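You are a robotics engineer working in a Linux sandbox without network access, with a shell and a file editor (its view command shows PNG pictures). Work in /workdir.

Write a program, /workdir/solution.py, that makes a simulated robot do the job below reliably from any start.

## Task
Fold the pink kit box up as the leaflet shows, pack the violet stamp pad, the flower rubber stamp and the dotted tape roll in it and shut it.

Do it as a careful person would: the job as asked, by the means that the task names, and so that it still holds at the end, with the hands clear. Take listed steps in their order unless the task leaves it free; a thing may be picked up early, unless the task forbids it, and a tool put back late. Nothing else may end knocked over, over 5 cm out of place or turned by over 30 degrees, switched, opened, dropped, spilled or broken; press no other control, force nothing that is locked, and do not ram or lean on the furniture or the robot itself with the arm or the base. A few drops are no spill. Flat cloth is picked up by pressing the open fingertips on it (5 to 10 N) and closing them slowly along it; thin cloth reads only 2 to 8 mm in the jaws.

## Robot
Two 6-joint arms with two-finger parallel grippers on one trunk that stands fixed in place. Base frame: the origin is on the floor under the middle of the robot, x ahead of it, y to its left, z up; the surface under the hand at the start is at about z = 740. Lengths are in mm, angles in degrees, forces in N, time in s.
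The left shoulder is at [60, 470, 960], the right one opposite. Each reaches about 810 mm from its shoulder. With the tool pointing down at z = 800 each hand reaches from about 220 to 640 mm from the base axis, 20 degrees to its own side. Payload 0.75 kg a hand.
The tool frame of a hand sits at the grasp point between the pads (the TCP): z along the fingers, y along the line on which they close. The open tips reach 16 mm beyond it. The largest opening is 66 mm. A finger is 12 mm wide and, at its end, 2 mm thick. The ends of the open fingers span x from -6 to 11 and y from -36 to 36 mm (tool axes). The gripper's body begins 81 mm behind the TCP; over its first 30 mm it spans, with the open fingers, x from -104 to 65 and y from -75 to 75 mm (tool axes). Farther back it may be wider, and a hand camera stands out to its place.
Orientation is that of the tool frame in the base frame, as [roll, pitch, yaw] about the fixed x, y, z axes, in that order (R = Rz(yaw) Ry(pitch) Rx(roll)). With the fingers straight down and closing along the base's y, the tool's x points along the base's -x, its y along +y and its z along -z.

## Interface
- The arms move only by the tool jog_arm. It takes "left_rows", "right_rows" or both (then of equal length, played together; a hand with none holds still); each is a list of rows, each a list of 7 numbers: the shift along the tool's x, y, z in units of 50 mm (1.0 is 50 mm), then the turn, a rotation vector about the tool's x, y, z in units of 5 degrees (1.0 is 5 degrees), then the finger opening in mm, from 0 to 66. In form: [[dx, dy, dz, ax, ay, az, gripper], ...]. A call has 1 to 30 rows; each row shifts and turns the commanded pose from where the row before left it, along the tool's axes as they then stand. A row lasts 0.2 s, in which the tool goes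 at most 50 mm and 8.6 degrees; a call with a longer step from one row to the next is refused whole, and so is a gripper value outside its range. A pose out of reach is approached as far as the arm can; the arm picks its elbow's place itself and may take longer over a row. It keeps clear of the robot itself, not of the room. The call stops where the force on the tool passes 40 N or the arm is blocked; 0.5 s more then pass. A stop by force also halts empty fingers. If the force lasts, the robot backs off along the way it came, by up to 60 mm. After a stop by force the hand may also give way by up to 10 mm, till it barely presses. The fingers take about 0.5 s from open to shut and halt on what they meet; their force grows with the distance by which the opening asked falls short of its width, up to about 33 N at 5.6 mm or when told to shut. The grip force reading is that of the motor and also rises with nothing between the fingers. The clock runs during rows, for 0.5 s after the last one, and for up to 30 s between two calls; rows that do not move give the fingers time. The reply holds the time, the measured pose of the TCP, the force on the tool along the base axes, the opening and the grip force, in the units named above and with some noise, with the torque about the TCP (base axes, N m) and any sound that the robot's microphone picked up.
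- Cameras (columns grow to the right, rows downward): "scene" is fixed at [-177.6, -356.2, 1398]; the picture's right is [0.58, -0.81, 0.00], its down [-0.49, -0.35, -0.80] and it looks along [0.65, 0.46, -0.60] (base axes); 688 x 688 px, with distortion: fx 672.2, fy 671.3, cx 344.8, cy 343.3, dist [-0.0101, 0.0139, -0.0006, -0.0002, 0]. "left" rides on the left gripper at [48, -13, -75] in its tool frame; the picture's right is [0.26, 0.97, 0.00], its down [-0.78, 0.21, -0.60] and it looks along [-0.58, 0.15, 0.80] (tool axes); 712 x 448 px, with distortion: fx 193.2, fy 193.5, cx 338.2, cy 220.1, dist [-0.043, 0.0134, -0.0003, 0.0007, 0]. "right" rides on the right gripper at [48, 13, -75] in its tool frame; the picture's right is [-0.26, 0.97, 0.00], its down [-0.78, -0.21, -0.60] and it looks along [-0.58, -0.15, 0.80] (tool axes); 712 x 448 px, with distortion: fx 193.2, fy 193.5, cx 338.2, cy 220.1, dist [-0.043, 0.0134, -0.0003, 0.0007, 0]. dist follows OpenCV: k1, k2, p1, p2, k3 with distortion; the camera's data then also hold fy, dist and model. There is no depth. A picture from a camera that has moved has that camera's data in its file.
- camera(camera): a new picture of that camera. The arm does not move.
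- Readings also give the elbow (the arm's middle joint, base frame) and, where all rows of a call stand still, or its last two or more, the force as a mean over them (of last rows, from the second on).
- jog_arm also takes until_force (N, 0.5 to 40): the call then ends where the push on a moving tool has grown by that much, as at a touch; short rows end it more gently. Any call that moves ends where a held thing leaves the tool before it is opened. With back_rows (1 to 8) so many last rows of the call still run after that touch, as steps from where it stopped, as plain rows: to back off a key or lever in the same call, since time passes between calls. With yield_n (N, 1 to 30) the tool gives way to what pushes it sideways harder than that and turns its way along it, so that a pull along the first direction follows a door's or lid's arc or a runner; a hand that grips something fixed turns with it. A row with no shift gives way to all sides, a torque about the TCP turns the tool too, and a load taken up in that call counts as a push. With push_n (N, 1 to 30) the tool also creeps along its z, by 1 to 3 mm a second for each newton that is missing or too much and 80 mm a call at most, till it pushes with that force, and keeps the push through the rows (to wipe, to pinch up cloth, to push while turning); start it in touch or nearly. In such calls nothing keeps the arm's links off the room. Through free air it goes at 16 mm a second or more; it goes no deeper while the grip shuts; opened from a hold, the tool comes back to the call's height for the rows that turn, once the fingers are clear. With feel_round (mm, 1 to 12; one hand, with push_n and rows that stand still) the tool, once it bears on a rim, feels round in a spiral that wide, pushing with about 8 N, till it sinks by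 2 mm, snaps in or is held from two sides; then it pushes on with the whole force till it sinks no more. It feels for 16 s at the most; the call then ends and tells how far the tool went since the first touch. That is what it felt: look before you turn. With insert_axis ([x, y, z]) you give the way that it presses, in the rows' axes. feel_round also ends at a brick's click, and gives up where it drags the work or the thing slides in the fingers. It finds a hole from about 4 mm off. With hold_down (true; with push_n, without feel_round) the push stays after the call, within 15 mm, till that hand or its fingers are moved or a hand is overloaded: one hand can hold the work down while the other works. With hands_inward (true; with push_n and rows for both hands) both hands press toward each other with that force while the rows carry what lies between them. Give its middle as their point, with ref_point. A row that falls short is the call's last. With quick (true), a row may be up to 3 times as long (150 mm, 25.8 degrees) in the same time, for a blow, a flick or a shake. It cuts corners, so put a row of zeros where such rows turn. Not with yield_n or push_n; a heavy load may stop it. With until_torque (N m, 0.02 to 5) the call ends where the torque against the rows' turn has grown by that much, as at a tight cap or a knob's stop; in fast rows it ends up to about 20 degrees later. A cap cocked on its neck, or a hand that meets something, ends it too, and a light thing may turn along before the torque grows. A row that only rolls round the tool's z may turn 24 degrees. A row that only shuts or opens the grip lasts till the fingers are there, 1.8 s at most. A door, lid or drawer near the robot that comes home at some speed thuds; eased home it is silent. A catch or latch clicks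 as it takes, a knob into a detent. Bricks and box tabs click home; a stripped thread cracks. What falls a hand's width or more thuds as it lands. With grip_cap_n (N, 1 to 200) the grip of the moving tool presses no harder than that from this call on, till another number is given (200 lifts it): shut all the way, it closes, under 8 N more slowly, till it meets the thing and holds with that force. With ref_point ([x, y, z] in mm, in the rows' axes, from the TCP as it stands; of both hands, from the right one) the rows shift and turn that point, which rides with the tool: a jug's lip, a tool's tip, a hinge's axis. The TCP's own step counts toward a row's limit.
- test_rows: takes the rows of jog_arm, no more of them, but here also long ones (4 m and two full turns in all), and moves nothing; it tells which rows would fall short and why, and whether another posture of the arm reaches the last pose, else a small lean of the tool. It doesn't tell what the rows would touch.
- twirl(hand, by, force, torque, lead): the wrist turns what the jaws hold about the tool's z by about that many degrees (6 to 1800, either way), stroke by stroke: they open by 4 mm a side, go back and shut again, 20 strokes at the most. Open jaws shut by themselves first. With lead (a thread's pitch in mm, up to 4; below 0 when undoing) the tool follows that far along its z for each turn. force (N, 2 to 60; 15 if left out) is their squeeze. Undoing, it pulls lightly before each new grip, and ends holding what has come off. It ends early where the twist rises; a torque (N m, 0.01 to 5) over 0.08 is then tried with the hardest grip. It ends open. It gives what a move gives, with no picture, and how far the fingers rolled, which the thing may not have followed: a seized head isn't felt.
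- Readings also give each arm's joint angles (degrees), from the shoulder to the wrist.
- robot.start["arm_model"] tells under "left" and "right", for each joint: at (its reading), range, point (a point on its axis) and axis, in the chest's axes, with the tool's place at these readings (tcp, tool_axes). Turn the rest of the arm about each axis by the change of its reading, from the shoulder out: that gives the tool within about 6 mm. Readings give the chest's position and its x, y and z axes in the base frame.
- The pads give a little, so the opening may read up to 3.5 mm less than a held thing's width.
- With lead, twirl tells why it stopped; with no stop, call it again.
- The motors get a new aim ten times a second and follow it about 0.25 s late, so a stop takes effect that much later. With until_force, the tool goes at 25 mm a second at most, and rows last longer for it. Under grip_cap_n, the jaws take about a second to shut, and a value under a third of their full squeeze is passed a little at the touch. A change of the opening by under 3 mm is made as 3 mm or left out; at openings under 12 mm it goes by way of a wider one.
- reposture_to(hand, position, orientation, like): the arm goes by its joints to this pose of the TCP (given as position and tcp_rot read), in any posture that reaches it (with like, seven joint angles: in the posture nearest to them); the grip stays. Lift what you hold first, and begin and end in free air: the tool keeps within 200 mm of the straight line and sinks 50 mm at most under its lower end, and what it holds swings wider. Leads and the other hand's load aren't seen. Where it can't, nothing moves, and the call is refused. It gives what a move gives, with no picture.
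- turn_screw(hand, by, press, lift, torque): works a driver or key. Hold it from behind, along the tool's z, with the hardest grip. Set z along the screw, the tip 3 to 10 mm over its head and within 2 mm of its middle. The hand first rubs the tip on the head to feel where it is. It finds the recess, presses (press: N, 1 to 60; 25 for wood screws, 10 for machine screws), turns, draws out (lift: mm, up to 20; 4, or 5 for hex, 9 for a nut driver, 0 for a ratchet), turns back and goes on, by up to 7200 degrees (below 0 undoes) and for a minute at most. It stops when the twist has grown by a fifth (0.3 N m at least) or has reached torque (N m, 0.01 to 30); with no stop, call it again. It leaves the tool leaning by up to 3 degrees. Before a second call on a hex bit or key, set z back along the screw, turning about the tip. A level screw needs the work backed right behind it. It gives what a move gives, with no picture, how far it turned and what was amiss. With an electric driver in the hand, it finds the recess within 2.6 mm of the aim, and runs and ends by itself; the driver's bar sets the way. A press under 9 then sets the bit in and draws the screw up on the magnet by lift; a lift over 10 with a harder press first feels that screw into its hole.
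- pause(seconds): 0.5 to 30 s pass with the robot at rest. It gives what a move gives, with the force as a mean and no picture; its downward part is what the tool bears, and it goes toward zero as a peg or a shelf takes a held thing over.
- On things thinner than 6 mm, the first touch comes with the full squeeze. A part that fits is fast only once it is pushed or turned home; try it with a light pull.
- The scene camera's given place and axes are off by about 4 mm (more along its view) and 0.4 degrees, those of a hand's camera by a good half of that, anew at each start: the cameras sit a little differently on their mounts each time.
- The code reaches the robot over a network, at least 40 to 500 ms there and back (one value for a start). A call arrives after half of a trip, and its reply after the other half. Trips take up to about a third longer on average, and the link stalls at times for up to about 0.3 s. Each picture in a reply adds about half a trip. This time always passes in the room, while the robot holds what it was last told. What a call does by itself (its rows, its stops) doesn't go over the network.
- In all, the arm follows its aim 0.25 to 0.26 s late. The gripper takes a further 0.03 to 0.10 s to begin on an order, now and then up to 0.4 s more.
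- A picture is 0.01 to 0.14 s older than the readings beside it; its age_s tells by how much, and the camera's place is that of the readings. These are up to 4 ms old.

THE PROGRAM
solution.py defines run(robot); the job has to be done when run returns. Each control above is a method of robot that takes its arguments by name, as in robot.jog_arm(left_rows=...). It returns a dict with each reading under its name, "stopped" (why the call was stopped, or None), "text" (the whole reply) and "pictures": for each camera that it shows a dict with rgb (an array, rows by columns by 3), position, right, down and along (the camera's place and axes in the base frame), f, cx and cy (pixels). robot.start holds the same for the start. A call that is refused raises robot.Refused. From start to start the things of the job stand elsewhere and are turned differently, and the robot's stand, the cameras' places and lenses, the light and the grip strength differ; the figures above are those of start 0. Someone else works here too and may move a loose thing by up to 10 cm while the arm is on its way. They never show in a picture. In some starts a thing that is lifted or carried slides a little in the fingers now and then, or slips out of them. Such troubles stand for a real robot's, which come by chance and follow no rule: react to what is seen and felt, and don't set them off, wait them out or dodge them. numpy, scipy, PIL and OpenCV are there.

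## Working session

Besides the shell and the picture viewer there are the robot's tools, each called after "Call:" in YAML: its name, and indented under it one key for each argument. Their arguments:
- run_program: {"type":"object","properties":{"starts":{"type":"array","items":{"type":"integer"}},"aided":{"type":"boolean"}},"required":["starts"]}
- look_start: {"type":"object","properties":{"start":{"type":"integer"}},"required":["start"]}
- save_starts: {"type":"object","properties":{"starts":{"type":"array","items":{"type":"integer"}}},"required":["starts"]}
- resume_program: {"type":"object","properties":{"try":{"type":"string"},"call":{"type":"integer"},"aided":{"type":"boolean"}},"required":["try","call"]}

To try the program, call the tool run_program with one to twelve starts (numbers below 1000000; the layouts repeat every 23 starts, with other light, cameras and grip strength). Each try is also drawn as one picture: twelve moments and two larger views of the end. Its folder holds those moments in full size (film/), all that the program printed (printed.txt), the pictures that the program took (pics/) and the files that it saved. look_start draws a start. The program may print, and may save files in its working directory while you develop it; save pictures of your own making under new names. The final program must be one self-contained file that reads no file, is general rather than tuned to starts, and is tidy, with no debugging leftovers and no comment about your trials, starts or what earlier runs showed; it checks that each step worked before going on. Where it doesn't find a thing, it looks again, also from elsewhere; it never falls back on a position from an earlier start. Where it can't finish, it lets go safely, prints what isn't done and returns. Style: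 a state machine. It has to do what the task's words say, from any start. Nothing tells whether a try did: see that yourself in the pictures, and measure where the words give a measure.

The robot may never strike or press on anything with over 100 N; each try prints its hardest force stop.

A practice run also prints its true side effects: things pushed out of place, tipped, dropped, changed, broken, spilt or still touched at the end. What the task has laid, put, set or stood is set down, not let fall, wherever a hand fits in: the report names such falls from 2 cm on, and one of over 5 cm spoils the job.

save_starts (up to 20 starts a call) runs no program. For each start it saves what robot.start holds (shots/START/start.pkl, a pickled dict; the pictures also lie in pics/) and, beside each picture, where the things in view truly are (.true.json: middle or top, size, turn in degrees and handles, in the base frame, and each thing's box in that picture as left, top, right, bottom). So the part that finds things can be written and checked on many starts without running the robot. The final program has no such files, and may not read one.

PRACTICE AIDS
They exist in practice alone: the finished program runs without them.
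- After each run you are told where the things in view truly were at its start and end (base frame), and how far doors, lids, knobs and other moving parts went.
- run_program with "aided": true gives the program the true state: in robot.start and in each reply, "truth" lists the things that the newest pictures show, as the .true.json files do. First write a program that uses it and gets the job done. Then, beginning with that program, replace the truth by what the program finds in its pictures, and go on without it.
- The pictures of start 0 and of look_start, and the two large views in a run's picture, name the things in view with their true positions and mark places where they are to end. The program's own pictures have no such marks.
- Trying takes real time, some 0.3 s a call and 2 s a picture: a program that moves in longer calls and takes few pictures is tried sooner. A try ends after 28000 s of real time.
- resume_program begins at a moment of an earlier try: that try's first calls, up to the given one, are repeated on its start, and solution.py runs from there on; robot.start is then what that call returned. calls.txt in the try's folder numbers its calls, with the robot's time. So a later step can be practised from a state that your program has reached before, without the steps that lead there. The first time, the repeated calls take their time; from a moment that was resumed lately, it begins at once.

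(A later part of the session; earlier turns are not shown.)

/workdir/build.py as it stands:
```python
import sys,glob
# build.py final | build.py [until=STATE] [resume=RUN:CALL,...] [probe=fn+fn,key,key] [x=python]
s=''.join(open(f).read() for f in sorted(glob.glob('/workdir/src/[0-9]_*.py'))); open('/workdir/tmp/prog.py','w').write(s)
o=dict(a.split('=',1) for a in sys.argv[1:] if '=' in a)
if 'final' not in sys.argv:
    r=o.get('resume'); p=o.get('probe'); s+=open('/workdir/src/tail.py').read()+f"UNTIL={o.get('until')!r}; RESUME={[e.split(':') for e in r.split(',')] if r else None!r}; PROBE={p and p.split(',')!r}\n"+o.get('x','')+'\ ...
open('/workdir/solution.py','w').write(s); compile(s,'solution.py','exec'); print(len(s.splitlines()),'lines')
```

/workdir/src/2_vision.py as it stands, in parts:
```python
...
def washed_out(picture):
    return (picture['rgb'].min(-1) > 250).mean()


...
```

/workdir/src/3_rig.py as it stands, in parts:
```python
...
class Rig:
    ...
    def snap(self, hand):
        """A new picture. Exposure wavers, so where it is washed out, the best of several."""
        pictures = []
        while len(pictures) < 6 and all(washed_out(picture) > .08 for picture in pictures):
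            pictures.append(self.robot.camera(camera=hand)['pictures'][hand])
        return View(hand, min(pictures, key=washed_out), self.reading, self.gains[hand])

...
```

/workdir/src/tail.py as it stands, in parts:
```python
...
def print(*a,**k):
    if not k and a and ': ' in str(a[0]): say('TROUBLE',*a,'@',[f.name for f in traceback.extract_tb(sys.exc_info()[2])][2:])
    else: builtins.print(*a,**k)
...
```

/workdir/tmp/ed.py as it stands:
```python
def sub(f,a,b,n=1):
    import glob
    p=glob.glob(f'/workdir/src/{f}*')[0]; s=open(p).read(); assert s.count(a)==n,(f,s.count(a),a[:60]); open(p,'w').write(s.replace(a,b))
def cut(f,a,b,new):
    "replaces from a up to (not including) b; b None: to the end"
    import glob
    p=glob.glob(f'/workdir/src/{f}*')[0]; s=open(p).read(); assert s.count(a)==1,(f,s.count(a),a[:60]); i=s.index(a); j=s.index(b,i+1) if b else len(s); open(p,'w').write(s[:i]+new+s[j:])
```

View /workdir/tmp/v.png

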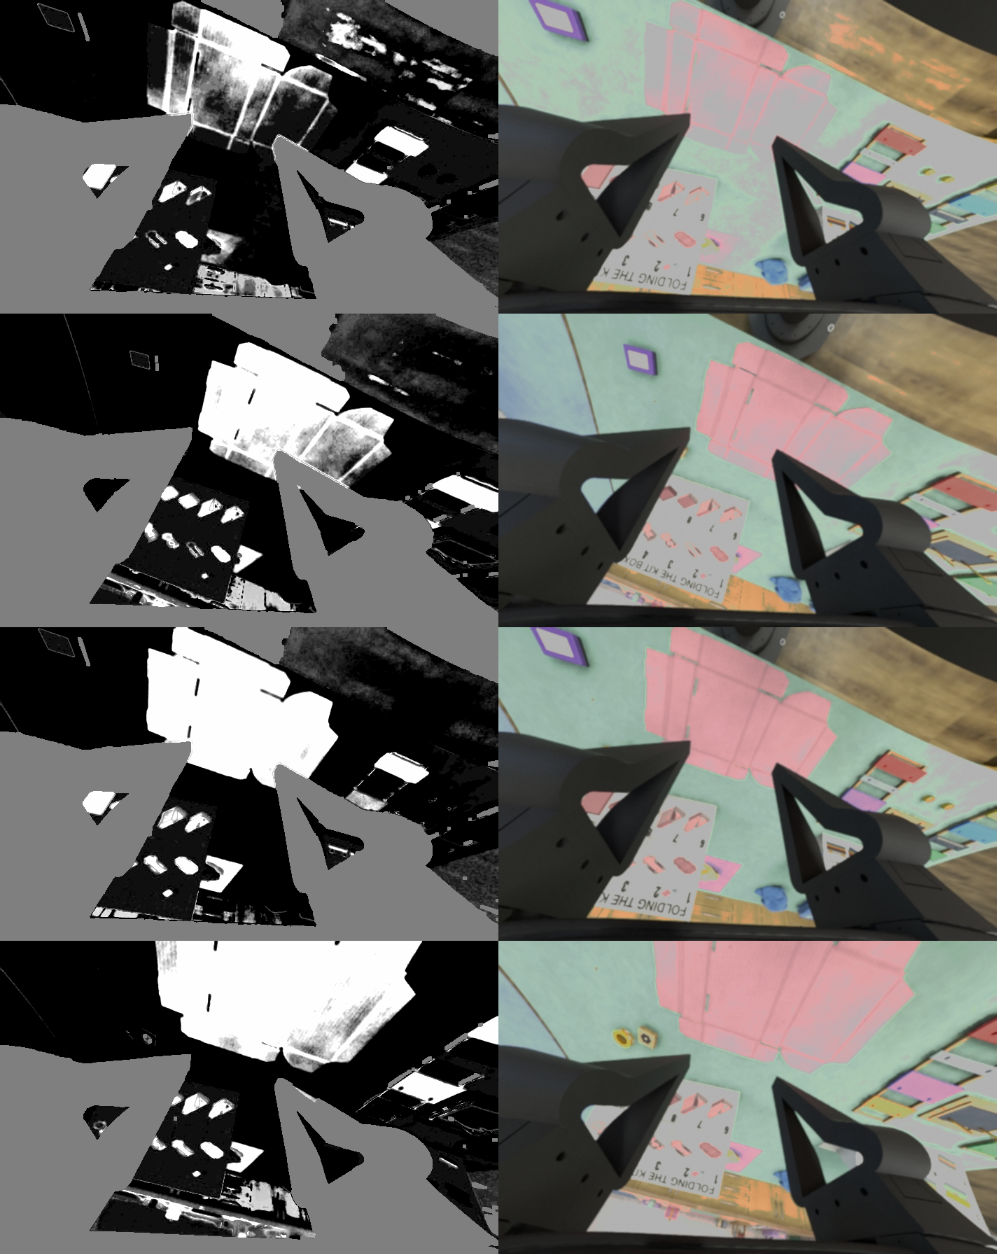

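```bash
cd /workdir; python3 - <<'E'
import cv2,glob,numpy as np
for r in sorted(glob.glob('/workdir/runs/059*')+glob.glob('/workdir/runs/060*')):
    v=np.array([(cv2.imread(f)>250).mean() for f in sorted(glob.glob(r+'/c*.jpg'))])
    if len(v): print(r[-11:],len(v),np.percentile(v,[10,30,50,90,100]).round(2))
print([(f[-7:-4],round((cv2.imread(f)>250).mean(),2)) for f in sorted(glob.glob('/workdir/runs/060_start47/c*.jpg'))])
E
```

```text
059_start10 128 [0. 0. 0. 0. 0.]
059_start12 114 [0. 0. 0. 0. 0.]
059_start13 158 [0. 0. 0. 0. 0.]
059_start14 115 [0. 0. 0. 0. 0.]
059_start17 116 [0. 0. 0. 0. 0.]
059_start18 132 [0. 0. 0. 0. 0.]
059_start19 119 [0.   0.   0.   0.01 0.04]
059_start20 122 [0.   0.   0.   0.   0.01]
059_start21 114 [0.   0.   0.   0.   0.01]
059_start22 116 [0.   0.   0.   0.01 0.09]
/059_start8 121 [0. 0. 0. 0. 0.]
/059_start9 123 [0. 0. 0. 0. 0.]
060_start43 124 [0.   0.   0.   0.   0.01]
060_start46 126 [0. 0. 0. 0. 0.]
060_start47 34 [0.2  0.29 0.34 0.42 0.51]
060_start48 124 [0.   0.   0.   0.   0.04]
060_start49 123 [0. 0. 0. 0. 0.]
060_start50 123 [0.   0.   0.   0.   0.01]
060_start51 123 [0.   0.   0.01 0.11 0.18]
060_start52 125 [0.   0.   0.   0.   0.02]
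060_start53 127 [0.   0.   0.   0.05 0.1 ]
060_start57 127 [0.   0.   0.   0.01 0.02]
060_start59 146 [0.   0.   0.   0.   0.01]
060_start61 111 [0.   0.   0.   0.   0.04]
[('004', np.float64(0.33)), ('006', np.float64(0.4)), ('008', np.float64(0.3)), ('010', np.float64(0.24)), ('012', np.float64(0.32)), ('015', np.float64(0.41)), ('017', np.float64(0.34)), ('019', np.float64(0.24)), ('021', np.float64(0.35)), ('023', np.float64(0.39)), ('026', np.float64(0.19)), ('028', np.float64(0.42)), ('030', np.float64(0.26)), ('032', np.float64(0.47)), ('034', np.float64(0.18)), ('036', np.float64(0.29)), ('038', np.float64(0.41)), ('040', np.float64(0.42)), ('042', np.float64(0.29)), ('044', np.float64(0.2)), ('046', np.float64(0.39)), ('048', np.float64(0.39)), ('051', np.float64(0.19)), ('053', np.float64(0.33)), ('055', np.float64(0.36)), ('057', np.float64(0.51)), ('059', np.float64(0.34)), ('061', np.float64(0.36)), ('063', np.float64(0.43)), ('066', np.float64(0.33)), ('068', np.float64(0.37)), ('070', np.float64(0.2)), ('072', np.float64(0.37)), ('074', np.float64(0.25))]
```

```bash
cd /workdir/tmp; cat > e.py <<'E'
from ed import *
sub('2_',"return (picture['rgb'].min(-1) > 250).mean()","return (picture['rgb'] > 250).mean()")
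sub('3_',"while len(pictures) < 6 and all(washed_out(picture) > .08 for picture in pictures):","while len(pictures) < 12 and all(washed_out(picture) > .21 for picture in pictures):")
E
python3 e.py; cd ..; python3 build.py
```

```text
2098 lines
```

Call:
run_program:
  starts: [47,62,63,64,65,66,67,68,69,70,71,72]
  aided: true

```text
start 47: the program ran to its end; ended at 2239 s after 1132 calls; force stops 0; side effects: none; picture: runs/064_start47/film.png
truly, at the start (base frame, mm): pink kit box middle [417.0, 82.0, 741.0], turned 1.0 degrees; violet stamp pad middle [397.0, -254.0, 748.0], turned 99.0 degrees; pink kit box inside top [416.0, 84.0, 743.0], turned 1.0 degrees; flower rubber stamp middle [592.0, -124.0, 749.0], turned -104.0 degrees; dotted tape roll middle [618.0, -196.0, 749.0], turned 80.0 degrees; pink kit box left side middle [300.0, 80.0, 741.0], turned to 0.0 degrees (shut 90.0, open 0.0); pink kit box left back ear middle [298.0, 175.0, 741.0], turned to 0.0 degrees (shut 90.0, open 0.0); pink kit box back wall middle [414.0, 179.0, 741.0], turned to -0.0 degrees (shut 90.0, open 0.0); pink kit box left front ear middle [303.0, -18.0, 741.0], turned to -0.0 degrees (shut 90.0, open 0.0); pink kit box front wall middle [419.0, -14.0, 741.0], turned to -0.0 degrees (shut 90.0, open 0.0); pink kit box wall top middle [419.0, -42.0, 741.0], turned to -0.0 degrees (shut 90.0, open 0.0); pink kit box left lid wing middle [307.0, 270.0, 741.0], turned to 0.0 degrees (shut 90.0, open 0.0); pink kit box lid middle [412.0, 270.0, 741.0], turned to -0.0 degrees (shut 90.0, open 0.0); pink kit box inner wall middle [420.0, -69.0, 741.0], turned to -0.0 degrees (shut 90.0, open 0.0); pink kit box right side middle [533.0, 85.0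, 741.0], turned to 0.0 degrees (shut 90.0, open 0.0); pink kit box right back ear middle [530.0, 181.0, 741.0], turned to 0.0 degrees (shut 90.0, open 0.0)
truly, at the end (base frame, mm): pink kit box middle [393.0, -86.0, 741.0], turned -2.0 degrees; violet stamp pad middle [392.0, -80.0, 751.0], turned 89.0 degrees; pink kit box inside top [393.0, -84.0, 743.0], turned -2.0 degrees; red swatch pad middle [345.0, 580.0, 752.0], turned -90.0 degrees; spine bar middle [401.0, 580.0, 751.0], turned -90.0 degrees; pink kit box wall top middle [391.0, -154.0, 791.0], turned to 80.5 degrees (shut 90.0, open 0.0); pink kit box left front ear middle [329.0, -152.0, 766.0], turned to 89.6 degrees (shut 90.0, open 0.0); pink kit box front wall middle [391.0, -158.0, 766.0], turned to 89.5 degrees (shut 90.0, open 0.0); pink kit box inner wall middle [391.0, -151.0, 768.0], turned to 98.5 degrees (shut 90.0, open 0.0); purple swatch pad middle [469.0, 580.0, 752.0], turned -90.0 degrees; slatted paper rest middle [460.0, 580.0, 744.0], turned -90.0 degrees; pink kit box lid flap middle [391.0, -146.0, 764.0], turned to 84.6 degrees (shut 90.0, open 0.0); spacing quad middle [293.0, -679.0, 749.0], turned -90.0 degrees; poster letter h middle [215.0, -679.0, 752.0], turned -90.0 degrees; pink kit box left side middle [301.0, -83.0, 766.0], turned to 90.0 degrees (shut 90.0, open 0.0); pink kit box left lid wing middle [306.0, -78.0, 769.0], turned to 90.3 degrees (shut 90.0, open 0.0)
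truly, parts that move: pink kit box left side turns from 90 (shut) to 0 (open) degrees: 0 at the start, 0 to 138.8 on the way, 90 at the end; pink kit box left back ear turns from 90 (shut) to 0 (open) degrees: 0 at the start, -8.8 to 146.3 on the way, 89.4 at the end; pink kit box back wall turns from 90 (shut) to 0 (open) degrees: -0 at the start, -0.8 to 90.5 on the way, 87.6 at the end; pink kit box left front ear turns from 90 (shut) to 0 (open) degrees: -0 at the start, -8.8 to 146.4 on the way, 89.6 at the end; pink kit box front wall turns from 90 (shut) to 0 (open) degrees: -0 at the start, -0.1 to 90.5 on the way, 89.5 at the end; pink kit box wall top turns from 90 (shut) to 0 (open) degrees: -0 at the start, -0.1 to 98.3 on the way, 80.5 at the end; pink kit box left lid wing turns from 90 (shut) to 0 (open) degrees: 0 at the start, 0 to 156.2 on the way, 90.3 at the end; pink kit box lid turns from 90 (shut) to 0 (open) degrees: -0 at the start, -0.7 to 95.2 on the way, 95.1 at the end
The box is folded, packed and shut.

start 62: the program ran to its end; ended at 2092 s after 816 calls; force stops 0; side effects: none; picture: runs/064_start62/film.png
truly, at the start (base frame, mm): pink kit box middle [395.0, 46.0, 741.0], turned 10.0 degrees; violet stamp pad middle [396.0, -212.0, 748.0], turned 149.0 degrees; pink kit box inside top [394.0, 48.0, 743.0], turned 10.0 degrees; flower rubber stamp middle [362.0, -319.0, 749.0], turned 25.0 degrees; dotted tape roll middle [560.0, -146.0, 749.0], turned -110.0 degrees; pink kit box back wall middle [377.0, 141.0, 741.0], turned to -0.0 degrees (shut 90.0, open 0.0); pink kit box left side middle [280.0, 25.0, 741.0], turned to -0.0 degrees (shut 90.0, open 0.0); pink kit box left back ear middle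 [263.0, 119.0, 741.0], turned to 0.0 degrees (shut 90.0, open 0.0); pink kit box front wall middle [412.0, -49.0, 741.0], turned to -0.0 degrees (shut 90.0, open 0.0); pink kit box lid middle [361.0, 230.0, 741.0], turned to -0.0 degrees (shut 90.0, open 0.0); pink kit box left front ear middle [298.0, -71.0, 741.0], turned to -0.0 degrees (shut 90.0, open 0.0); pink kit box left lid wing middle [257.0, 214.0, 741.0], turned to 0.0 degrees (shut 90.0, open 0.0); pink kit box right side middle [509.0, 67.0, 741.0], turned to 0.0 degrees (shut 90.0, open 0.0); pink kit box right back ear middle [491.0, 161.0, 741.0], turned to 0.0 degrees (shut 90.0, open 0.0); pink kit box wall top middle [417.0, -76.0, 741.0], turned to -0.0 degrees (shut 90.0, open 0.0); pink kit box inner wall middle [422.0, -103.0, 741.0], turned to -0.0 degrees (shut 90.0, open 0.0)
truly, at the end (base frame, mm): pink kit box middle [393.0, -123.0, 741.0], turned -3.0 degrees; violet stamp pad middle [391.0, -121.0, 751.0], turned 87.0 degrees; pink kit box inside top [393.0, -121.0, 743.0], turned -3.0 degrees; flower rubber stamp middle [344.0, -119.0, 752.0], turned -3.0 degrees; dotted tape roll middle [448.0, -122.0, 752.0], turned -111.0 degrees; red swatch pad middle [345.0, 530.0, 752.0], turned -90.0 degrees; spine bar middle [401.0, 530.0, 751.0], turned -90.0 degrees; pink kit box wall top middle [389.0, -191.0, 791.0], turned to 80.3 degrees (shut 90.0, open 0.0); pink kit box left front ear middle [327.0, -188.0, 766.0], turned to 89.6 degrees (shut 90.0, open 0.0); pink kit box front wall middle [389.0, -195.0, 766.0], turned to 89.5 degrees (shut 90.0, open 0.0); purple swatch pad middle [469.0, 530.0, 752.0], turned -90.0 degrees; pink kit box inner wall middle [389.0, -188.0, 768.0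], turned to 98.8 degrees (shut 90.0, open 0.0); slatted paper rest middle [460.0, 530.0, 744.0], turned -90.0 degrees; pink kit box lid flap middle [390.0, -183.0, 767.0], turned to 85.7 degrees (shut 90.0, open 0.0); pink kit box left side middle [301.0, -118.0, 766.0], turned to 89.8 degrees (shut 90.0, open 0.0); pink kit box left lid wing middle [306.0, -114.0, 770.0], turned to 89.7 degrees (shut 90.0, open 0.0)
truly, parts that move: pink kit box back wall turns from 90 (shut) to 0 (open) degrees: -0 at the start, -0.7 to 90.5 on the way, 87.5 at the end; pink kit box left side turns from 90 (shut) to 0 (open) degrees: -0 at the start, -0 to 136.6 on the way, 89.8 at the end; pink kit box left back ear turns from 90 (shut) to 0 (open) degrees: 0 at the start, -4.3 to 147 on the way, 89.4 at the end; pink kit box front wall turns from 90 (shut) to 0 (open) degrees: -0 at the start, -0.1 to 90.6 on the way, 89.5 at the end; pink kit box lid turns from 90 (shut) to 0 (open) degrees: -0 at the start, -0.6 to 94.4 on the way, 94 at the end; pink kit box left front ear turns from 90 (shut) to 0 (open) degrees: -0 at the start, -4.4 to 146.8 on the way, 89.6 at the end; pink kit box left lid wing turns from 90 (shut) to 0 (open) degrees: 0 at the start, 0 to 154.8 on the way, 89.7 at the end; pink kit box right side turns from 90 (shut) to 0 (open) degrees: 0 at the start, 0 to 134.8 on the way, 89.7 at the end
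The box is folded, packed and shut.

start 63: the program ran to its end; ended at 2257 s after 910 calls; force stops 0; side effects: none; picture: runs/064_start63/film.png
truly, at the start (base frame, mm): pink kit box middle [394.0, 25.0, 741.0], turned 6.0 degrees; violet stamp pad middle [366.0, -375.0, 748.0], turned -32.0 degrees; pink kit box inside top [394.0, 27.0, 743.0], turned 6.0 degrees; flower rubber stamp middle [513.0, -232.0, 749.0], turned 23.0 degrees; dotted tape roll middle [354.0, -202.0, 749.0], turned -28.0 degrees; pink kit box back wall middle [383.0, 121.0, 741.0], turned to -0.0 degrees (shut 90.0, open 0.0); pink kit box left side middle [279.0, 12.0, 741.0], turned to 0.0 degrees (shut 90.0, open 0.0); pink kit box left back ear middle [268.0, 107.0, 741.0], turned to 0.0 degrees (shut 90.0, open 0.0); pink kit box front wall middle [405.0, -71.0, 741.0], turned to -0.0 degrees (shut 90.0, open 0.0); pink kit box left front ear middle [290.0, -85.0, 741.0], turned to -0.0 degrees (shut 90.0, open 0.0); pink kit box lid middle [373.0, 211.0, 741.0], turned to -0.0 degrees (shut 90.0, open 0.0); pink kit box left lid wing middle [268.0, 202.0, 741.0], turned to 0.0 degrees (shut 90.0, open 0.0); pink kit box right side middle [510.0, 38.0, 741.0], turned to 0.0 degrees (shut 90.0, open 0.0); pink kit box wall top middle [408.0, -98.0, 741.0], turned to -0.0 degrees (shut 90.0, open 0.0); pink kit box right back ear middle [499.0, 133.0, 741.0], turned to 0.0 degrees (shut 90.0, open 0.0); pink kit box inner wall middle [411.0, -126.0, 741.0], turned to -0.0 degrees (shut 90.0, open 0.0)
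truly, at the end (base frame, mm): pink kit box middle [391.0, -100.0, 741.0], turned -1.0 degrees; violet stamp pad middle [391.0, -100.0, 751.0], turned 89.0 degrees; pink kit box inside top [391.0, -99.0, 743.0], turned -1.0 degrees; flower rubber stamp middle [339.0, -101.0, 752.0], turned 0.0 degrees; red swatch pad middle [295.0, 530.0, 752.0], turned -90.0 degrees; spine bar middle [351.0, 530.0, 751.0], turned -90.0 degrees; purple swatch pad middle [419.0, 530.0, 752.0], turned -90.0 degrees; slatted paper rest middle [410.0, 530.0, 744.0], turned -90.0 degrees; pink kit box wall top middle [390.0, -169.0, 791.0], turned to 80.8 degrees (shut 90.0, open 0.0); pink kit box left front ear middle [327.0, -168.0, 766.0], turned to 89.6 degrees (shut 90.0, open 0.0); pink kit box front wall middle [390.0, -172.0, 766.0], turned to 89.5 degrees (shut 90.0, open 0.0); pink kit box inner wall middle [390.0, -165.0, 767.0], turned to 98.2 degrees (shut 90.0, open 0.0); pink kit box lid flap middle [390.0, -161.0, 764.0], turned to 84.8 degrees (shut 90.0, open 0.0); orange swatch pad middle [497.0, 530.0, 752.0], turned -90.0 degrees; pink kit box left side middle [299.0, -99.0, 766.0], turned to 89.7 degrees (shut 90.0, open 0.0); pink kit box left lid wing middle [303.0, -95.0, 769.0], turned to 89.3 degrees (shut 90.0, open 0.0)
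truly, parts that move: pink kit box back wall turns from 90 (shut) to 0 (open) degrees: -0 at the start, -0.8 to 90.5 on the way, 87.6 at the end; pink kit box left side turns from 90 (shut) to 0 (open) degrees: 0 at the start, 0 to 136.2 on the way, 89.7 at the end; pink kit box left back ear turns from 90 (shut) to 0 (open) degrees: 0 at the start, -3.5 to 146.7 on the way, 89.4 at the end; pink kit box front wall turns from 90 (shut) to 0 (open) degrees: -0 at the start, -0.1 to 90.7 on the way, 89.5 at the end; pink kit box left front ear turns from 90 (shut) to 0 (open) degrees: -0 at the start, -3.5 to 147.2 on the way, 89.6 at the end; pink kit box lid turns from 90 (shut) to 0 (open) degrees: -0 at the start, -0.2 to 95.1 on the way, 95 at the end; pink kit box left lid wing turns from 90 (shut) to 0 (open) degrees: 0 at the start, 0 to 153.1 on the way, 89.3 at the end; pink kit box right side turns from 90 (shut) to 0 (open) degrees: 0 at the start, 0 to 132 on the way, 89.7 at the end
The box is folded, packed and shut.

start 64: the program ran to its end; ended at 2637 s after 1019 calls; force stops 0; side effects: none; picture: runs/064_start64/film.png
truly, at the start (base frame, mm): pink kit box middle [484.0, 82.0, 741.0], turned -4.0 degrees; violet stamp pad middle [595.0, -175.0, 748.0], turned 33.0 degrees; pink kit box inside top [484.0, 83.0, 743.0], turned -4.0 degrees; flower rubber stamp middle [465.0, -238.0, 749.0], turned 149.0 degrees; dotted tape roll middle [504.0, -157.0, 749.0], turned 160.0 degrees; pink kit box left side middle [368.0, 90.0, 741.0], turned to 0.0 degrees (shut 90.0, open 0.0); pink kit box left front ear middle [361.0, -7.0, 741.0], turned to -0.0 degrees (shut 90.0, open 0.0); pink kit box left back ear middle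 [375.0, 185.0, 741.0], turned to 0.0 degrees (shut 90.0, open 0.0); pink kit box inner wall middle [473.0, -69.0, 741.0], turned to -0.0 degrees (shut 90.0, open 0.0); pink kit box wall top middle [475.0, -42.0, 741.0], turned to -0.0 degrees (shut 90.0, open 0.0); pink kit box front wall middle [477.0, -14.0, 741.0], turned to -0.0 degrees (shut 90.0, open 0.0); pink kit box left lid wing middle [392.0, 279.0, 741.0], turned to 0.0 degrees (shut 90.0, open 0.0); pink kit box back wall middle [491.0, 178.0, 741.0], turned to -0.0 degrees (shut 90.0, open 0.0); pink kit box lid middle [497.0, 269.0, 741.0], turned to -0.0 degrees (shut 90.0, open 0.0); pink kit box right front ear middle [593.0, -24.0, 741.0], turned to -0.0 degrees (shut 90.0, open 0.0)
truly, at the end (base frame, mm): pink kit box middle [393.0, -92.0, 741.0], turned 0.0 degrees; pink kit box inside top [393.0, -91.0, 743.0], turned 0.0 degrees; flower rubber stamp middle [342.0, -89.0, 752.0], turned 91.0 degrees; pink kit box wall top middle [393.0, -161.0, 791.0], turned to 80.3 degrees (shut 90.0, open 0.0); poster letter h middle [265.0, -629.0, 752.0], turned -90.0 degrees; pink kit box left front ear middle [330.0, -161.0, 766.0], turned to 89.6 degrees (shut 90.0, open 0.0); spacing quad middle [343.0, -629.0, 749.0], turned -90.0 degrees; red swatch pad middle [395.0, 630.0, 752.0], turned -90.0 degrees; pink kit box front wall middle [393.0, -164.0, 766.0], turned to 89.5 degrees (shut 90.0, open 0.0); pink kit box inner wall middle [393.0, -157.0, 768.0], turned to 98.8 degrees (shut 90.0, open 0.0); pink kit box lid flap middle [393.0, -152.0, 764.0], turned to 84.5 degrees (shut 90.0, open 0.0); spine bar middle [451.0, 630.0, 751.0], turned -90.0 degrees; pink kit box left side middle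 [301.0, -92.0, 766.0], turned to 89.8 degrees (shut 90.0, open 0.0); pink kit box left lid wing middle [306.0, -87.0, 769.0], turned to 90.5 degrees (shut 90.0, open 0.0); pink kit box lid middle [393.0, -85.0, 787.0], turned to 95.2 degrees (shut 90.0, open 0.0); purple swatch pad middle [519.0, 630.0, 752.0], turned -90.0 degrees
truly, parts that move: pink kit box left side turns from 90 (shut) to 0 (open) degrees: 0 at the start, 0 to 136.6 on the way, 89.8 at the end; pink kit box left front ear turns from 90 (shut) to 0 (open) degrees: -0 at the start, -4.2 to 146.2 on the way, 89.6 at the end; pink kit box left back ear turns from 90 (shut) to 0 (open) degrees: 0 at the start, -4.2 to 146 on the way, 89.4 at the end; pink kit box inner wall turns from 90 (shut) to 0 (open) degrees: -0 at the start, -0.7 to 107.5 on the way, 98.8 at the end; pink kit box wall top turns from 90 (shut) to 0 (open) degrees: -0 at the start, -0.1 to 97.3 on the way, 80.3 at the end; pink kit box front wall turns from 90 (shut) to 0 (open) degrees: -0 at the start, -0.1 to 91.3 on the way, 89.5 at the end; pink kit box left lid wing turns from 90 (shut) to 0 (open) degrees: 0 at the start, 0 to 172 on the way, 90.5 at the end; pink kit box back wall turns from 90 (shut) to 0 (open) degrees: -0 at the start, -0.8 to 90.5 on the way, 87.6 at the end
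The box is folded, packed and shut.

start 65: the program ran to its end; ended at 2027 s after 864 calls; force stops 0; side effects: none; picture: runs/064_start65/film.png
truly, at the start (base frame, mm): pink kit box middle [478.0, -14.0, 741.0], turned -12.0 degrees; violet stamp pad middle [521.0, -291.0, 748.0], turned -50.0 degrees; pink kit box inside top [479.0, -13.0, 743.0], turned -12.0 degrees; flower rubber stamp middle [330.0, -351.0, 749.0], turned 14.0 degrees; dotted tape roll middle [325.0, -252.0, 749.0], turned -59.0 degrees; pink kit box left front ear middle [345.0, -87.0, 741.0], turned to -0.0 degrees (shut 90.0, open 0.0); pink kit box left side middle [365.0, 9.0, 741.0], turned to 0.0 degrees (shut 90.0, open 0.0); pink kit box left back ear middle [384.0, 102.0, 741.0], turned to 0.0 degrees (shut 90.0, open 0.0); pink kit box front wall middle [459.0, -109.0, 741.0], turned to -0.0 degrees (shut 90.0, open 0.0); pink kit box wall top middle [454.0, -136.0, 741.0], turned to -0.0 degrees (shut 90.0, open 0.0); pink kit box inner wall middle [448.0, -163.0, 741.0], turned to -0.0 degrees (shut 90.0, open 0.0); pink kit box back wall middle [498.0, 80.0, 741.0], turned to -0.0 degrees (shut 90.0, open 0.0); pink kit box left lid wing middle [413.0, 193.0, 741.0], turned to 0.0 degrees (shut 90.0, open 0.0); pink kit box lid middle [516.0, 169.0, 741.0], turned to -0.0 degrees (shut 90.0, open 0.0); pink kit box right front ear middle [573.0, -133.0, 741.0], turned to -0.0 degrees (shut 90.0, open 0.0); pink kit box right side middle [592.0, -38.0, 741.0], turned to 0.0 degrees (shut 90.0, open 0.0)
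truly, at the end (base frame, mm): pink kit box middle [386.0, -101.0, 741.0], turned -1.0 degrees; violet stamp pad middle [385.0, -97.0, 751.0], turned -91.0 degrees; pink kit box inside top [386.0, -100.0, 743.0], turned -1.0 degrees; flower rubber stamp middle [337.0, -94.0, 752.0], turned -1.0 degrees; dotted tape roll middle [440.0, -99.0, 752.0], turned -61.0 degrees; red swatch pad middle [295.0, 530.0, 752.0], turned -90.0 degrees; spine bar middle [351.0, 530.0, 751.0], turned -90.0 degrees; purple swatch pad middle [419.0, 530.0, 752.0], turned -90.0 degrees; slatted paper rest middle [410.0, 530.0, 744.0], turned -90.0 degrees; pink kit box wall top middle [384.0, -170.0, 791.0], turned to 80.7 degrees (shut 90.0, open 0.0); pink kit box left front ear middle [322.0, -168.0, 766.0], turned to 89.6 degrees (shut 90.0, open 0.0); pink kit box front wall middle [384.0, -173.0, 766.0], turned to 89.5 degrees (shut 90.0, open 0.0); pink kit box inner wall middle [384.0, -166.0, 767.0], turned to 98.4 degrees (shut 90.0, open 0.0); orange swatch pad middle [497.0, 530.0, 752.0], turned -90.0 degrees; pink kit box lid flap middle [384.0, -162.0, 764.0], turned to 84.5 degrees (shut 90.0, open 0.0); pink kit box left side middle [294.0, -99.0, 766.0], turned to 89.8 degrees (shut 90.0, open 0.0)
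truly, parts that move: pink kit box left front ear turns from 90 (shut) to 0 (open) degrees: -0 at the start, -8.5 to 146.6 on the way, 89.6 at the end; pink kit box left side turns from 90 (shut) to 0 (open) degrees: 0 at the start, 0 to 138.6 on the way, 89.8 at the end; pink kit box left back ear turns from 90 (shut) to 0 (open) degrees: 0 at the start, -8.5 to 146.5 on the way, 89.4 at the end; pink kit box front wall turns from 90 (shut) to 0 (open) degrees: -0 at the start, -0.1 to 90.5 on the way, 89.5 at the end; pink kit box wall top turns from 90 (shut) to 0 (open) degrees: -0 at the start, -0.1 to 97.1 on the way, 80.7 at the end; pink kit box inner wall turns from 90 (shut) to 0 (open) degrees: -0 at the start, -0 to 108.6 on the way, 98.4 at the end; pink kit box back wall turns from 90 (shut) to 0 (open) degrees: -0 at the start, -0.8 to 90.5 on the way, 87.6 at the end; pink kit box left lid wing turns from 90 (shut) to 0 (open) degrees: 0 at the start, 0 to 155.6 on the way, 90.1 at the end
The box is folded, packed and shut.

start 66: the program ran to its end; ended at 2199 s after 911 calls; force stops 0; side effects: none; picture: runs/064_start66/film.png
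truly, at the start (base frame, mm): pink kit box middle [359.0, 28.0, 741.0], turned -5.0 degrees; violet stamp pad middle [281.0, -230.0, 748.0], turned -71.0 degrees; pink kit box inside top [359.0, 29.0, 743.0], turned -5.0 degrees; flower rubber stamp middle [435.0, -236.0, 749.0], turned 83.0 degrees; dotted tape roll middle [391.0, -381.0, 749.0], turned 99.0 degrees; pink kit box left front ear middle [234.0, -59.0, 741.0], turned to -0.0 degrees (shut 90.0, open 0.0); pink kit box front wall middle [350.0, -68.0, 741.0], turned to -0.0 degrees (shut 90.0, open 0.0); pink kit box left side middle [243.0, 38.0, 741.0], turned to 0.0 degrees (shut 90.0, open 0.0); pink kit box wall top middle [347.0, -96.0, 741.0], turned to -0.0 degrees (shut 90.0, open 0.0); pink kit box inner wall middle [345.0, -123.0, 741.0], turned to -0.0 degrees (shut 90.0, open 0.0); pink kit box left back ear middle [253.0, 134.0, 741.0], turned to 0.0 degrees (shut 90.0, open 0.0); pink kit box back wall middle [368.0, 123.0, 741.0], turned to -0.0 degrees (shut 90.0, open 0.0); pink kit box right front ear middle [465.0, -80.0, 741.0], turned to -0.0 degrees (shut 90.0, open 0.0); pink kit box right side middle [475.0, 17.0, 741.0], turned to 0.0 degrees (shut 90.0, open 0.0); pink kit box right back ear middle [483.0, 112.0, 741.0], turned to 0.0 degrees (shut 90.0, open 0.0); pink kit box left lid wing middle [272.0, 227.0, 741.0], turned to 0.0 degrees (shut 90.0, open 0.0)
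truly, at the end (base frame, mm): pink kit box middle [379.0, -108.0, 741.0], turned -3.0 degrees; violet stamp pad middle [375.0, -105.0, 751.0], turned -93.0 degrees; pink kit box inside top [379.0, -106.0, 743.0], turned -3.0 degrees; dotted tape roll middle [433.0, -109.0, 752.0], turned 98.0 degrees; red swatch pad middle [295.0, 530.0, 752.0], turned -90.0 degrees; spine bar middle [351.0, 530.0, 751.0], turned -90.0 degrees; purple swatch pad middle [419.0, 530.0, 752.0], turned -90.0 degrees; pink kit box wall top middle [375.0, -176.0, 791.0], turned to 80.4 degrees (shut 90.0, open 0.0); slatted paper rest middle [410.0, 530.0, 744.0], turned -90.0 degrees; pink kit box left front ear middle [313.0, -173.0, 766.0], turned to 89.6 degrees (shut 90.0, open 0.0); pink kit box front wall middle [375.0, -180.0, 766.0], turned to 89.5 degrees (shut 90.0, open 0.0); pink kit box inner wall middle [376.0, -173.0, 768.0], turned to 98.7 degrees (shut 90.0, open 0.0); pink kit box lid flap middle [376.0, -168.0, 769.0], turned to 86.4 degrees (shut 90.0, open 0.0); orange swatch pad middle [497.0, 530.0, 752.0], turned -90.0 degrees; pink kit box left side middle [287.0, -103.0, 766.0], turned to 89.6 degrees (shut 90.0, open 0.0); pink kit box left lid wing middle [292.0, -99.0, 771.0], turned to 91.2 degrees (shut 90.0, open 0.0)
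truly, parts that move: pink kit box left front ear turns from 90 (shut) to 0 (open) degrees: -0 at the start, -2.2 to 146.5 on the way, 89.6 at the end; pink kit box front wall turns from 90 (shut) to 0 (open) degrees: -0 at the start, -0.1 to 90.6 on the way, 89.5 at the end; pink kit box left side turns from 90 (shut) to 0 (open) degrees: 0 at the start, 0 to 135.5 on the way, 89.6 at the end; pink kit box wall top turns from 90 (shut) to 0 (open) degrees: -0 at the start, -0.1 to 97.6 on the way, 80.4 at the end; pink kit box inner wall turns from 90 (shut) to 0 (open) degrees: -0 at the start, -0 to 108.5 on the way, 98.7 at the end; pink kit box left back ear turns from 90 (shut) to 0 (open) degrees: 0 at the start, -2.8 to 147 on the way, 89.4 at the end; pink kit box back wall turns from 90 (shut) to 0 (open) degrees: -0 at the start, -0.7 to 90.5 on the way, 87.5 at the end; pink kit box right front ear turns from 90 (shut) to 0 (open) degrees: -0 at the start, -0.1 to 128.5 on the way, 89.6 at the end
The box is folded, packed and shut.

start 67: the program ran to its end; ended at 2055 s after 855 calls; force stops 0; side effects: none; picture: runs/064_start67/film.png
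truly, at the start (base frame, mm): pink kit box middle [424.0, 5.0, 741.0], turned 14.0 degrees; violet stamp pad middle [334.0, -285.0, 748.0], turned -4.0 degrees; pink kit box inside top [424.0, 7.0, 743.0], turned 14.0 degrees; flower rubber stamp middle [418.0, -255.0, 749.0], turned -177.0 degrees; dotted tape roll middle [486.0, -372.0, 749.0], turned -4.0 degrees; pink kit box left side middle [311.0, -22.0, 741.0], turned to 0.0 degrees (shut 90.0, open 0.0); pink kit box left back ear middle [289.0, 71.0, 741.0], turned to 0.0 degrees (shut 90.0, open 0.0); pink kit box back wall middle [402.0, 99.0, 741.0], turned to -0.0 degrees (shut 90.0, open 0.0); pink kit box left front ear middle [334.0, -117.0, 741.0], turned to -0.0 degrees (shut 90.0, open 0.0); pink kit box front wall middle [447.0, -88.0, 741.0], turned to -0.0 degrees (shut 90.0, open 0.0); pink kit box left lid wing middle [277.0, 166.0, 741.0], turned to 0.0 degrees (shut 90.0, open 0.0); pink kit box lid middle [380.0, 187.0, 741.0], turned to -0.0 degrees (shut 90.0, open 0.0); pink kit box wall top middle [453.0, -115.0, 741.0], turned to -0.0 degrees (shut 90.0, open 0.0); pink kit box right side middle [537.0, 33.0, 741.0], turned to 0.0 degrees (shut 90.0, open 0.0); pink kit box right back ear middle [514.0, 126.0, 741.0], turned to 0.0 degrees (shut 90.0, open 0.0); pink kit box inner wall middle [460.0, -142.0, 741.0], turned to -0.0 degrees (shut 90.0, open 0.0)
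truly, at the end (base frame, mm): pink kit box middle [391.0, -116.0, 741.0], turned 0.0 degrees; violet stamp pad middle [390.0, -115.0, 751.0], turned -91.0 degrees; pink kit box inside top [391.0, -115.0, 743.0], turned 0.0 degrees; flower rubber stamp middle [337.0, -117.0, 752.0], turned -1.0 degrees; dotted tape roll middle [441.0, -114.0, 752.0], turned 114.0 degrees; red swatch pad middle [295.0, 530.0, 752.0], turned -90.0 degrees; spine bar middle [351.0, 530.0, 751.0], turned -90.0 degrees; purple swatch pad middle [419.0, 530.0, 752.0], turned -90.0 degrees; slatted paper rest middle [410.0, 530.0, 744.0], turned -90.0 degrees; pink kit box wall top middle [391.0, -185.0, 791.0], turned to 80.5 degrees (shut 90.0, open 0.0); pink kit box front wall middle [391.0, -188.0, 766.0], turned to 89.5 degrees (shut 90.0, open 0.0); pink kit box inner wall middle [391.0, -181.0, 768.0], turned to 98.5 degrees (shut 90.0, open 0.0); pink kit box lid flap middle [391.0, -176.0, 766.0], turned to 85.3 degrees (shut 90.0, open 0.0); orange swatch pad middle [497.0, 530.0, 752.0], turned -90.0 degrees; pink kit box right front ear middle [453.0, -185.0, 766.0], turned to 89.6 degrees (shut 90.0, open 0.0); pink kit box left side middle [300.0, -116.0, 766.0], turned to 89.7 degrees (shut 90.0, open 0.0)
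truly, parts that move: pink kit box left side turns from 90 (shut) to 0 (open) degrees: 0 at the start, 0 to 137.4 on the way, 89.7 at the end; pink kit box left back ear turns from 90 (shut) to 0 (open) degrees: 0 at the start, -5.8 to 146.5 on the way, 89.4 at the end; pink kit box back wall turns from 90 (shut) to 0 (open) degrees: -0 at the start, -0.8 to 90.5 on the way, 87.6 at the end; pink kit box left front ear turns from 90 (shut) to 0 (open) degrees: -0 at the start, -5.9 to 146.7 on the way, 89.6 at the end; pink kit box front wall turns from 90 (shut) to 0 (open) degrees: -0 at the start, -0.1 to 90.6 on the way, 89.5 at the end; pink kit box left lid wing turns from 90 (shut) to 0 (open) degrees: 0 at the start, 0 to 153.5 on the way, 89.3 at the end; pink kit box lid turns from 90 (shut) to 0 (open) degrees: -0 at the start, -0.6 to 95.2 on the way, 94.4 at the end; pink kit box wall top turns from 90 (shut) to 0 (open) degrees: -0 at the start, -0.1 to 98.2 on the way, 80.5 at the end
The box is folded, packed and shut.

start 68: the program ran to its end; ended at 1508 s after 661 calls; force stops 1, the hardest at 40 N; side effects: none; picture: runs/064_start68/film.png
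truly, at the start (base frame, mm): pink kit box middle [467.0, 149.0, 741.0], turned -20.0 degrees; violet stamp pad middle [423.0, -130.0, 748.0], turned -103.0 degrees; pink kit box inside top [467.0, 150.0, 743.0], turned -20.0 degrees; flower rubber stamp middle [558.0, -77.0, 749.0], turned 12.0 degrees; dotted tape roll middle [518.0, -209.0, 749.0], turned -138.0 degrees; pink kit box left front ear middle [325.0, 97.0, 741.0], turned to -0.0 degrees (shut 90.0, open 0.0); pink kit box left side middle [357.0, 188.0, 741.0], turned to 0.0 degrees (shut 90.0, open 0.0); pink kit box front wall middle [434.0, 58.0, 741.0], turned to -0.0 degrees (shut 90.0, open 0.0); pink kit box wall top middle [425.0, 32.0, 741.0], turned to -0.0 degrees (shut 90.0, open 0.0); pink kit box inner wall middle [415.0, 6.0, 741.0], turned to 0.0 degrees (shut 90.0, open 0.0); pink kit box left back ear middle [390.0, 278.0, 741.0], turned to 0.0 degrees (shut 90.0, open 0.0); pink kit box back wall middle [499.0, 239.0, 741.0], turned to -0.0 degrees (shut 90.0, open 0.0); pink kit box right front ear middle [543.0, 18.0, 741.0], turned to -0.0 degrees (shut 90.0, open 0.0); pink kit box right side middle [576.0, 109.0, 741.0], turned to 0.0 degrees (shut 90.0, open 0.0); pink kit box left lid wing middle [432.0, 364.0, 741.0], turned to 0.0 degrees (shut 90.0, open 0.0); pink kit box right back ear middle [608.0, 199.0, 741.0], turned to 0.0 degrees (shut 90.0, open 0.0)
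truly, at the end (base frame, mm): pink kit box middle [389.0, -102.0, 741.0], turned -4.0 degrees; violet stamp pad middle [576.0, -298.0, 748.0], turned -180.0 degrees; pink kit box inside top [389.0, -101.0, 743.0], turned -4.0 degrees; flower rubber stamp middle [558.0, -77.0, 749.0], turned 12.0 degrees; dotted tape roll middle [481.0, -315.0, 749.0], turned -137.0 degrees; pink kit box inner wall middle [379.0, -236.0, 789.0], turned to -0.9 degrees (shut 90.0, open 0.0); pink kit box wall top middle [380.0, -219.0, 768.0], turned to 24.2 degrees (shut 90.0, open 0.0); poster letter h middle [265.0, -579.0, 752.0], turned -90.0 degrees; spacing quad middle [343.0, -579.0, 749.0], turned -90.0 degrees; pink kit box left front ear middle [317.0, -167.0, 771.0], turned to 87.4 degrees (shut 90.0, open 0.0); pink kit box front wall middle [382.0, -196.0, 753.0], turned to 28.3 degrees (shut 90.0, open 0.0); pink kit box right front ear middle [454.0, -183.0, 773.0], turned to 75.6 degrees (shut 90.0, open 0.0); pink kit box lid flap middle [409.0, 170.0, 761.0], turned to 1.3 degrees (shut 90.0, open 0.0); poster letter n middle [421.0, -645.0, 752.0], turned -90.0 degrees; red swatch pad middle [395.0, 680.0, 752.0], turned -90.0 degrees; pink kit box left side middle [294.0, -95.0, 766.0], turned to 80.4 degrees (shut 90.0, open 0.0)
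truly, parts that move: pink kit box left front ear turns from 90 (shut) to 0 (open) degrees: -0 at the start, -2.1 to 146.4 on the way, 87.4 at the end; pink kit box left side turns from 90 (shut) to 0 (open) degrees: 0 at the start, 0 to 134.5 on the way, 80.4 at the end; pink kit box front wall turns from 90 (shut) to 0 (open) degrees: -0 at the start, -0.1 to 92 on the way, 28.3 at the end; pink kit box wall top turns from 90 (shut) to 0 (open) degrees: -0 at the start, -0.1 to 40.6 on the way, 24.2 at the end; pink kit box inner wall turns from 90 (shut) to 0 (open) degrees: 0 at the start, -0.9 to 15 on the way, -0.9 at the end; pink kit box left back ear turns from 90 (shut) to 0 (open) degrees: 0 at the start, -1.3 to 146.3 on the way, 86.5 at the end; pink kit box back wall turns from 90 (shut) to 0 (open) degrees: -0 at the start, -0.8 to 24.5 on the way, 5.9 at the end; pink kit box right front ear turns from 90 (shut) to 0 (open) degrees: -0 at the start, -0.4 to 128.5 on the way, 75.6 at the end
Not done: fold the front, fold the left wing, fold the right wing, fold the flap, raise the back wall, pack the items, shut the lid

start 69: the program ran to its end; ended at 2060 s after 838 calls; force stops 0; side effects: none; picture: runs/064_start69/film.png
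truly, at the start (base frame, mm): pink kit box middle [388.0, 156.0, 741.0], turned 3.0 degrees; violet stamp pad middle [320.0, -96.0, 748.0], turned 113.0 degrees; pink kit box inside top [388.0, 158.0, 743.0], turned 3.0 degrees; flower rubber stamp middle [472.0, -64.0, 749.0], turned 51.0 degrees; dotted tape roll middle [525.0, -204.0, 749.0], turned 72.0 degrees; pink kit box back wall middle [383.0, 252.0, 741.0], turned to -0.0 degrees (shut 90.0, open 0.0); pink kit box left side middle [272.0, 151.0, 741.0], turned to 0.0 degrees (shut 90.0, open 0.0); pink kit box left back ear middle [268.0, 246.0, 741.0], turned to 0.0 degrees (shut 90.0, open 0.0); pink kit box right side middle [504.0, 161.0, 741.0], turned to 0.0 degrees (shut 90.0, open 0.0); pink kit box front wall middle [392.0, 60.0, 741.0], turned to -0.0 degrees (shut 90.0, open 0.0); pink kit box right back ear middle [499.0, 257.0, 741.0], turned to 0.0 degrees (shut 90.0, open 0.0); pink kit box lid middle [379.0, 343.0, 741.0], turned to -0.0 degrees (shut 90.0, open 0.0); pink kit box wall top middle [394.0, 32.0, 741.0], turned to -0.0 degrees (shut 90.0, open 0.0); pink kit box left front ear middle [276.0, 53.0, 741.0], turned to -0.0 degrees (shut 90.0, open 0.0); pink kit box right front ear middle [508.0, 64.0, 741.0], turned to -0.0 degrees (shut 90.0, open 0.0); pink kit box left lid wing middle [274.0, 341.0, 741.0], turned to 0.0 degrees (shut 90.0, open 0.0)
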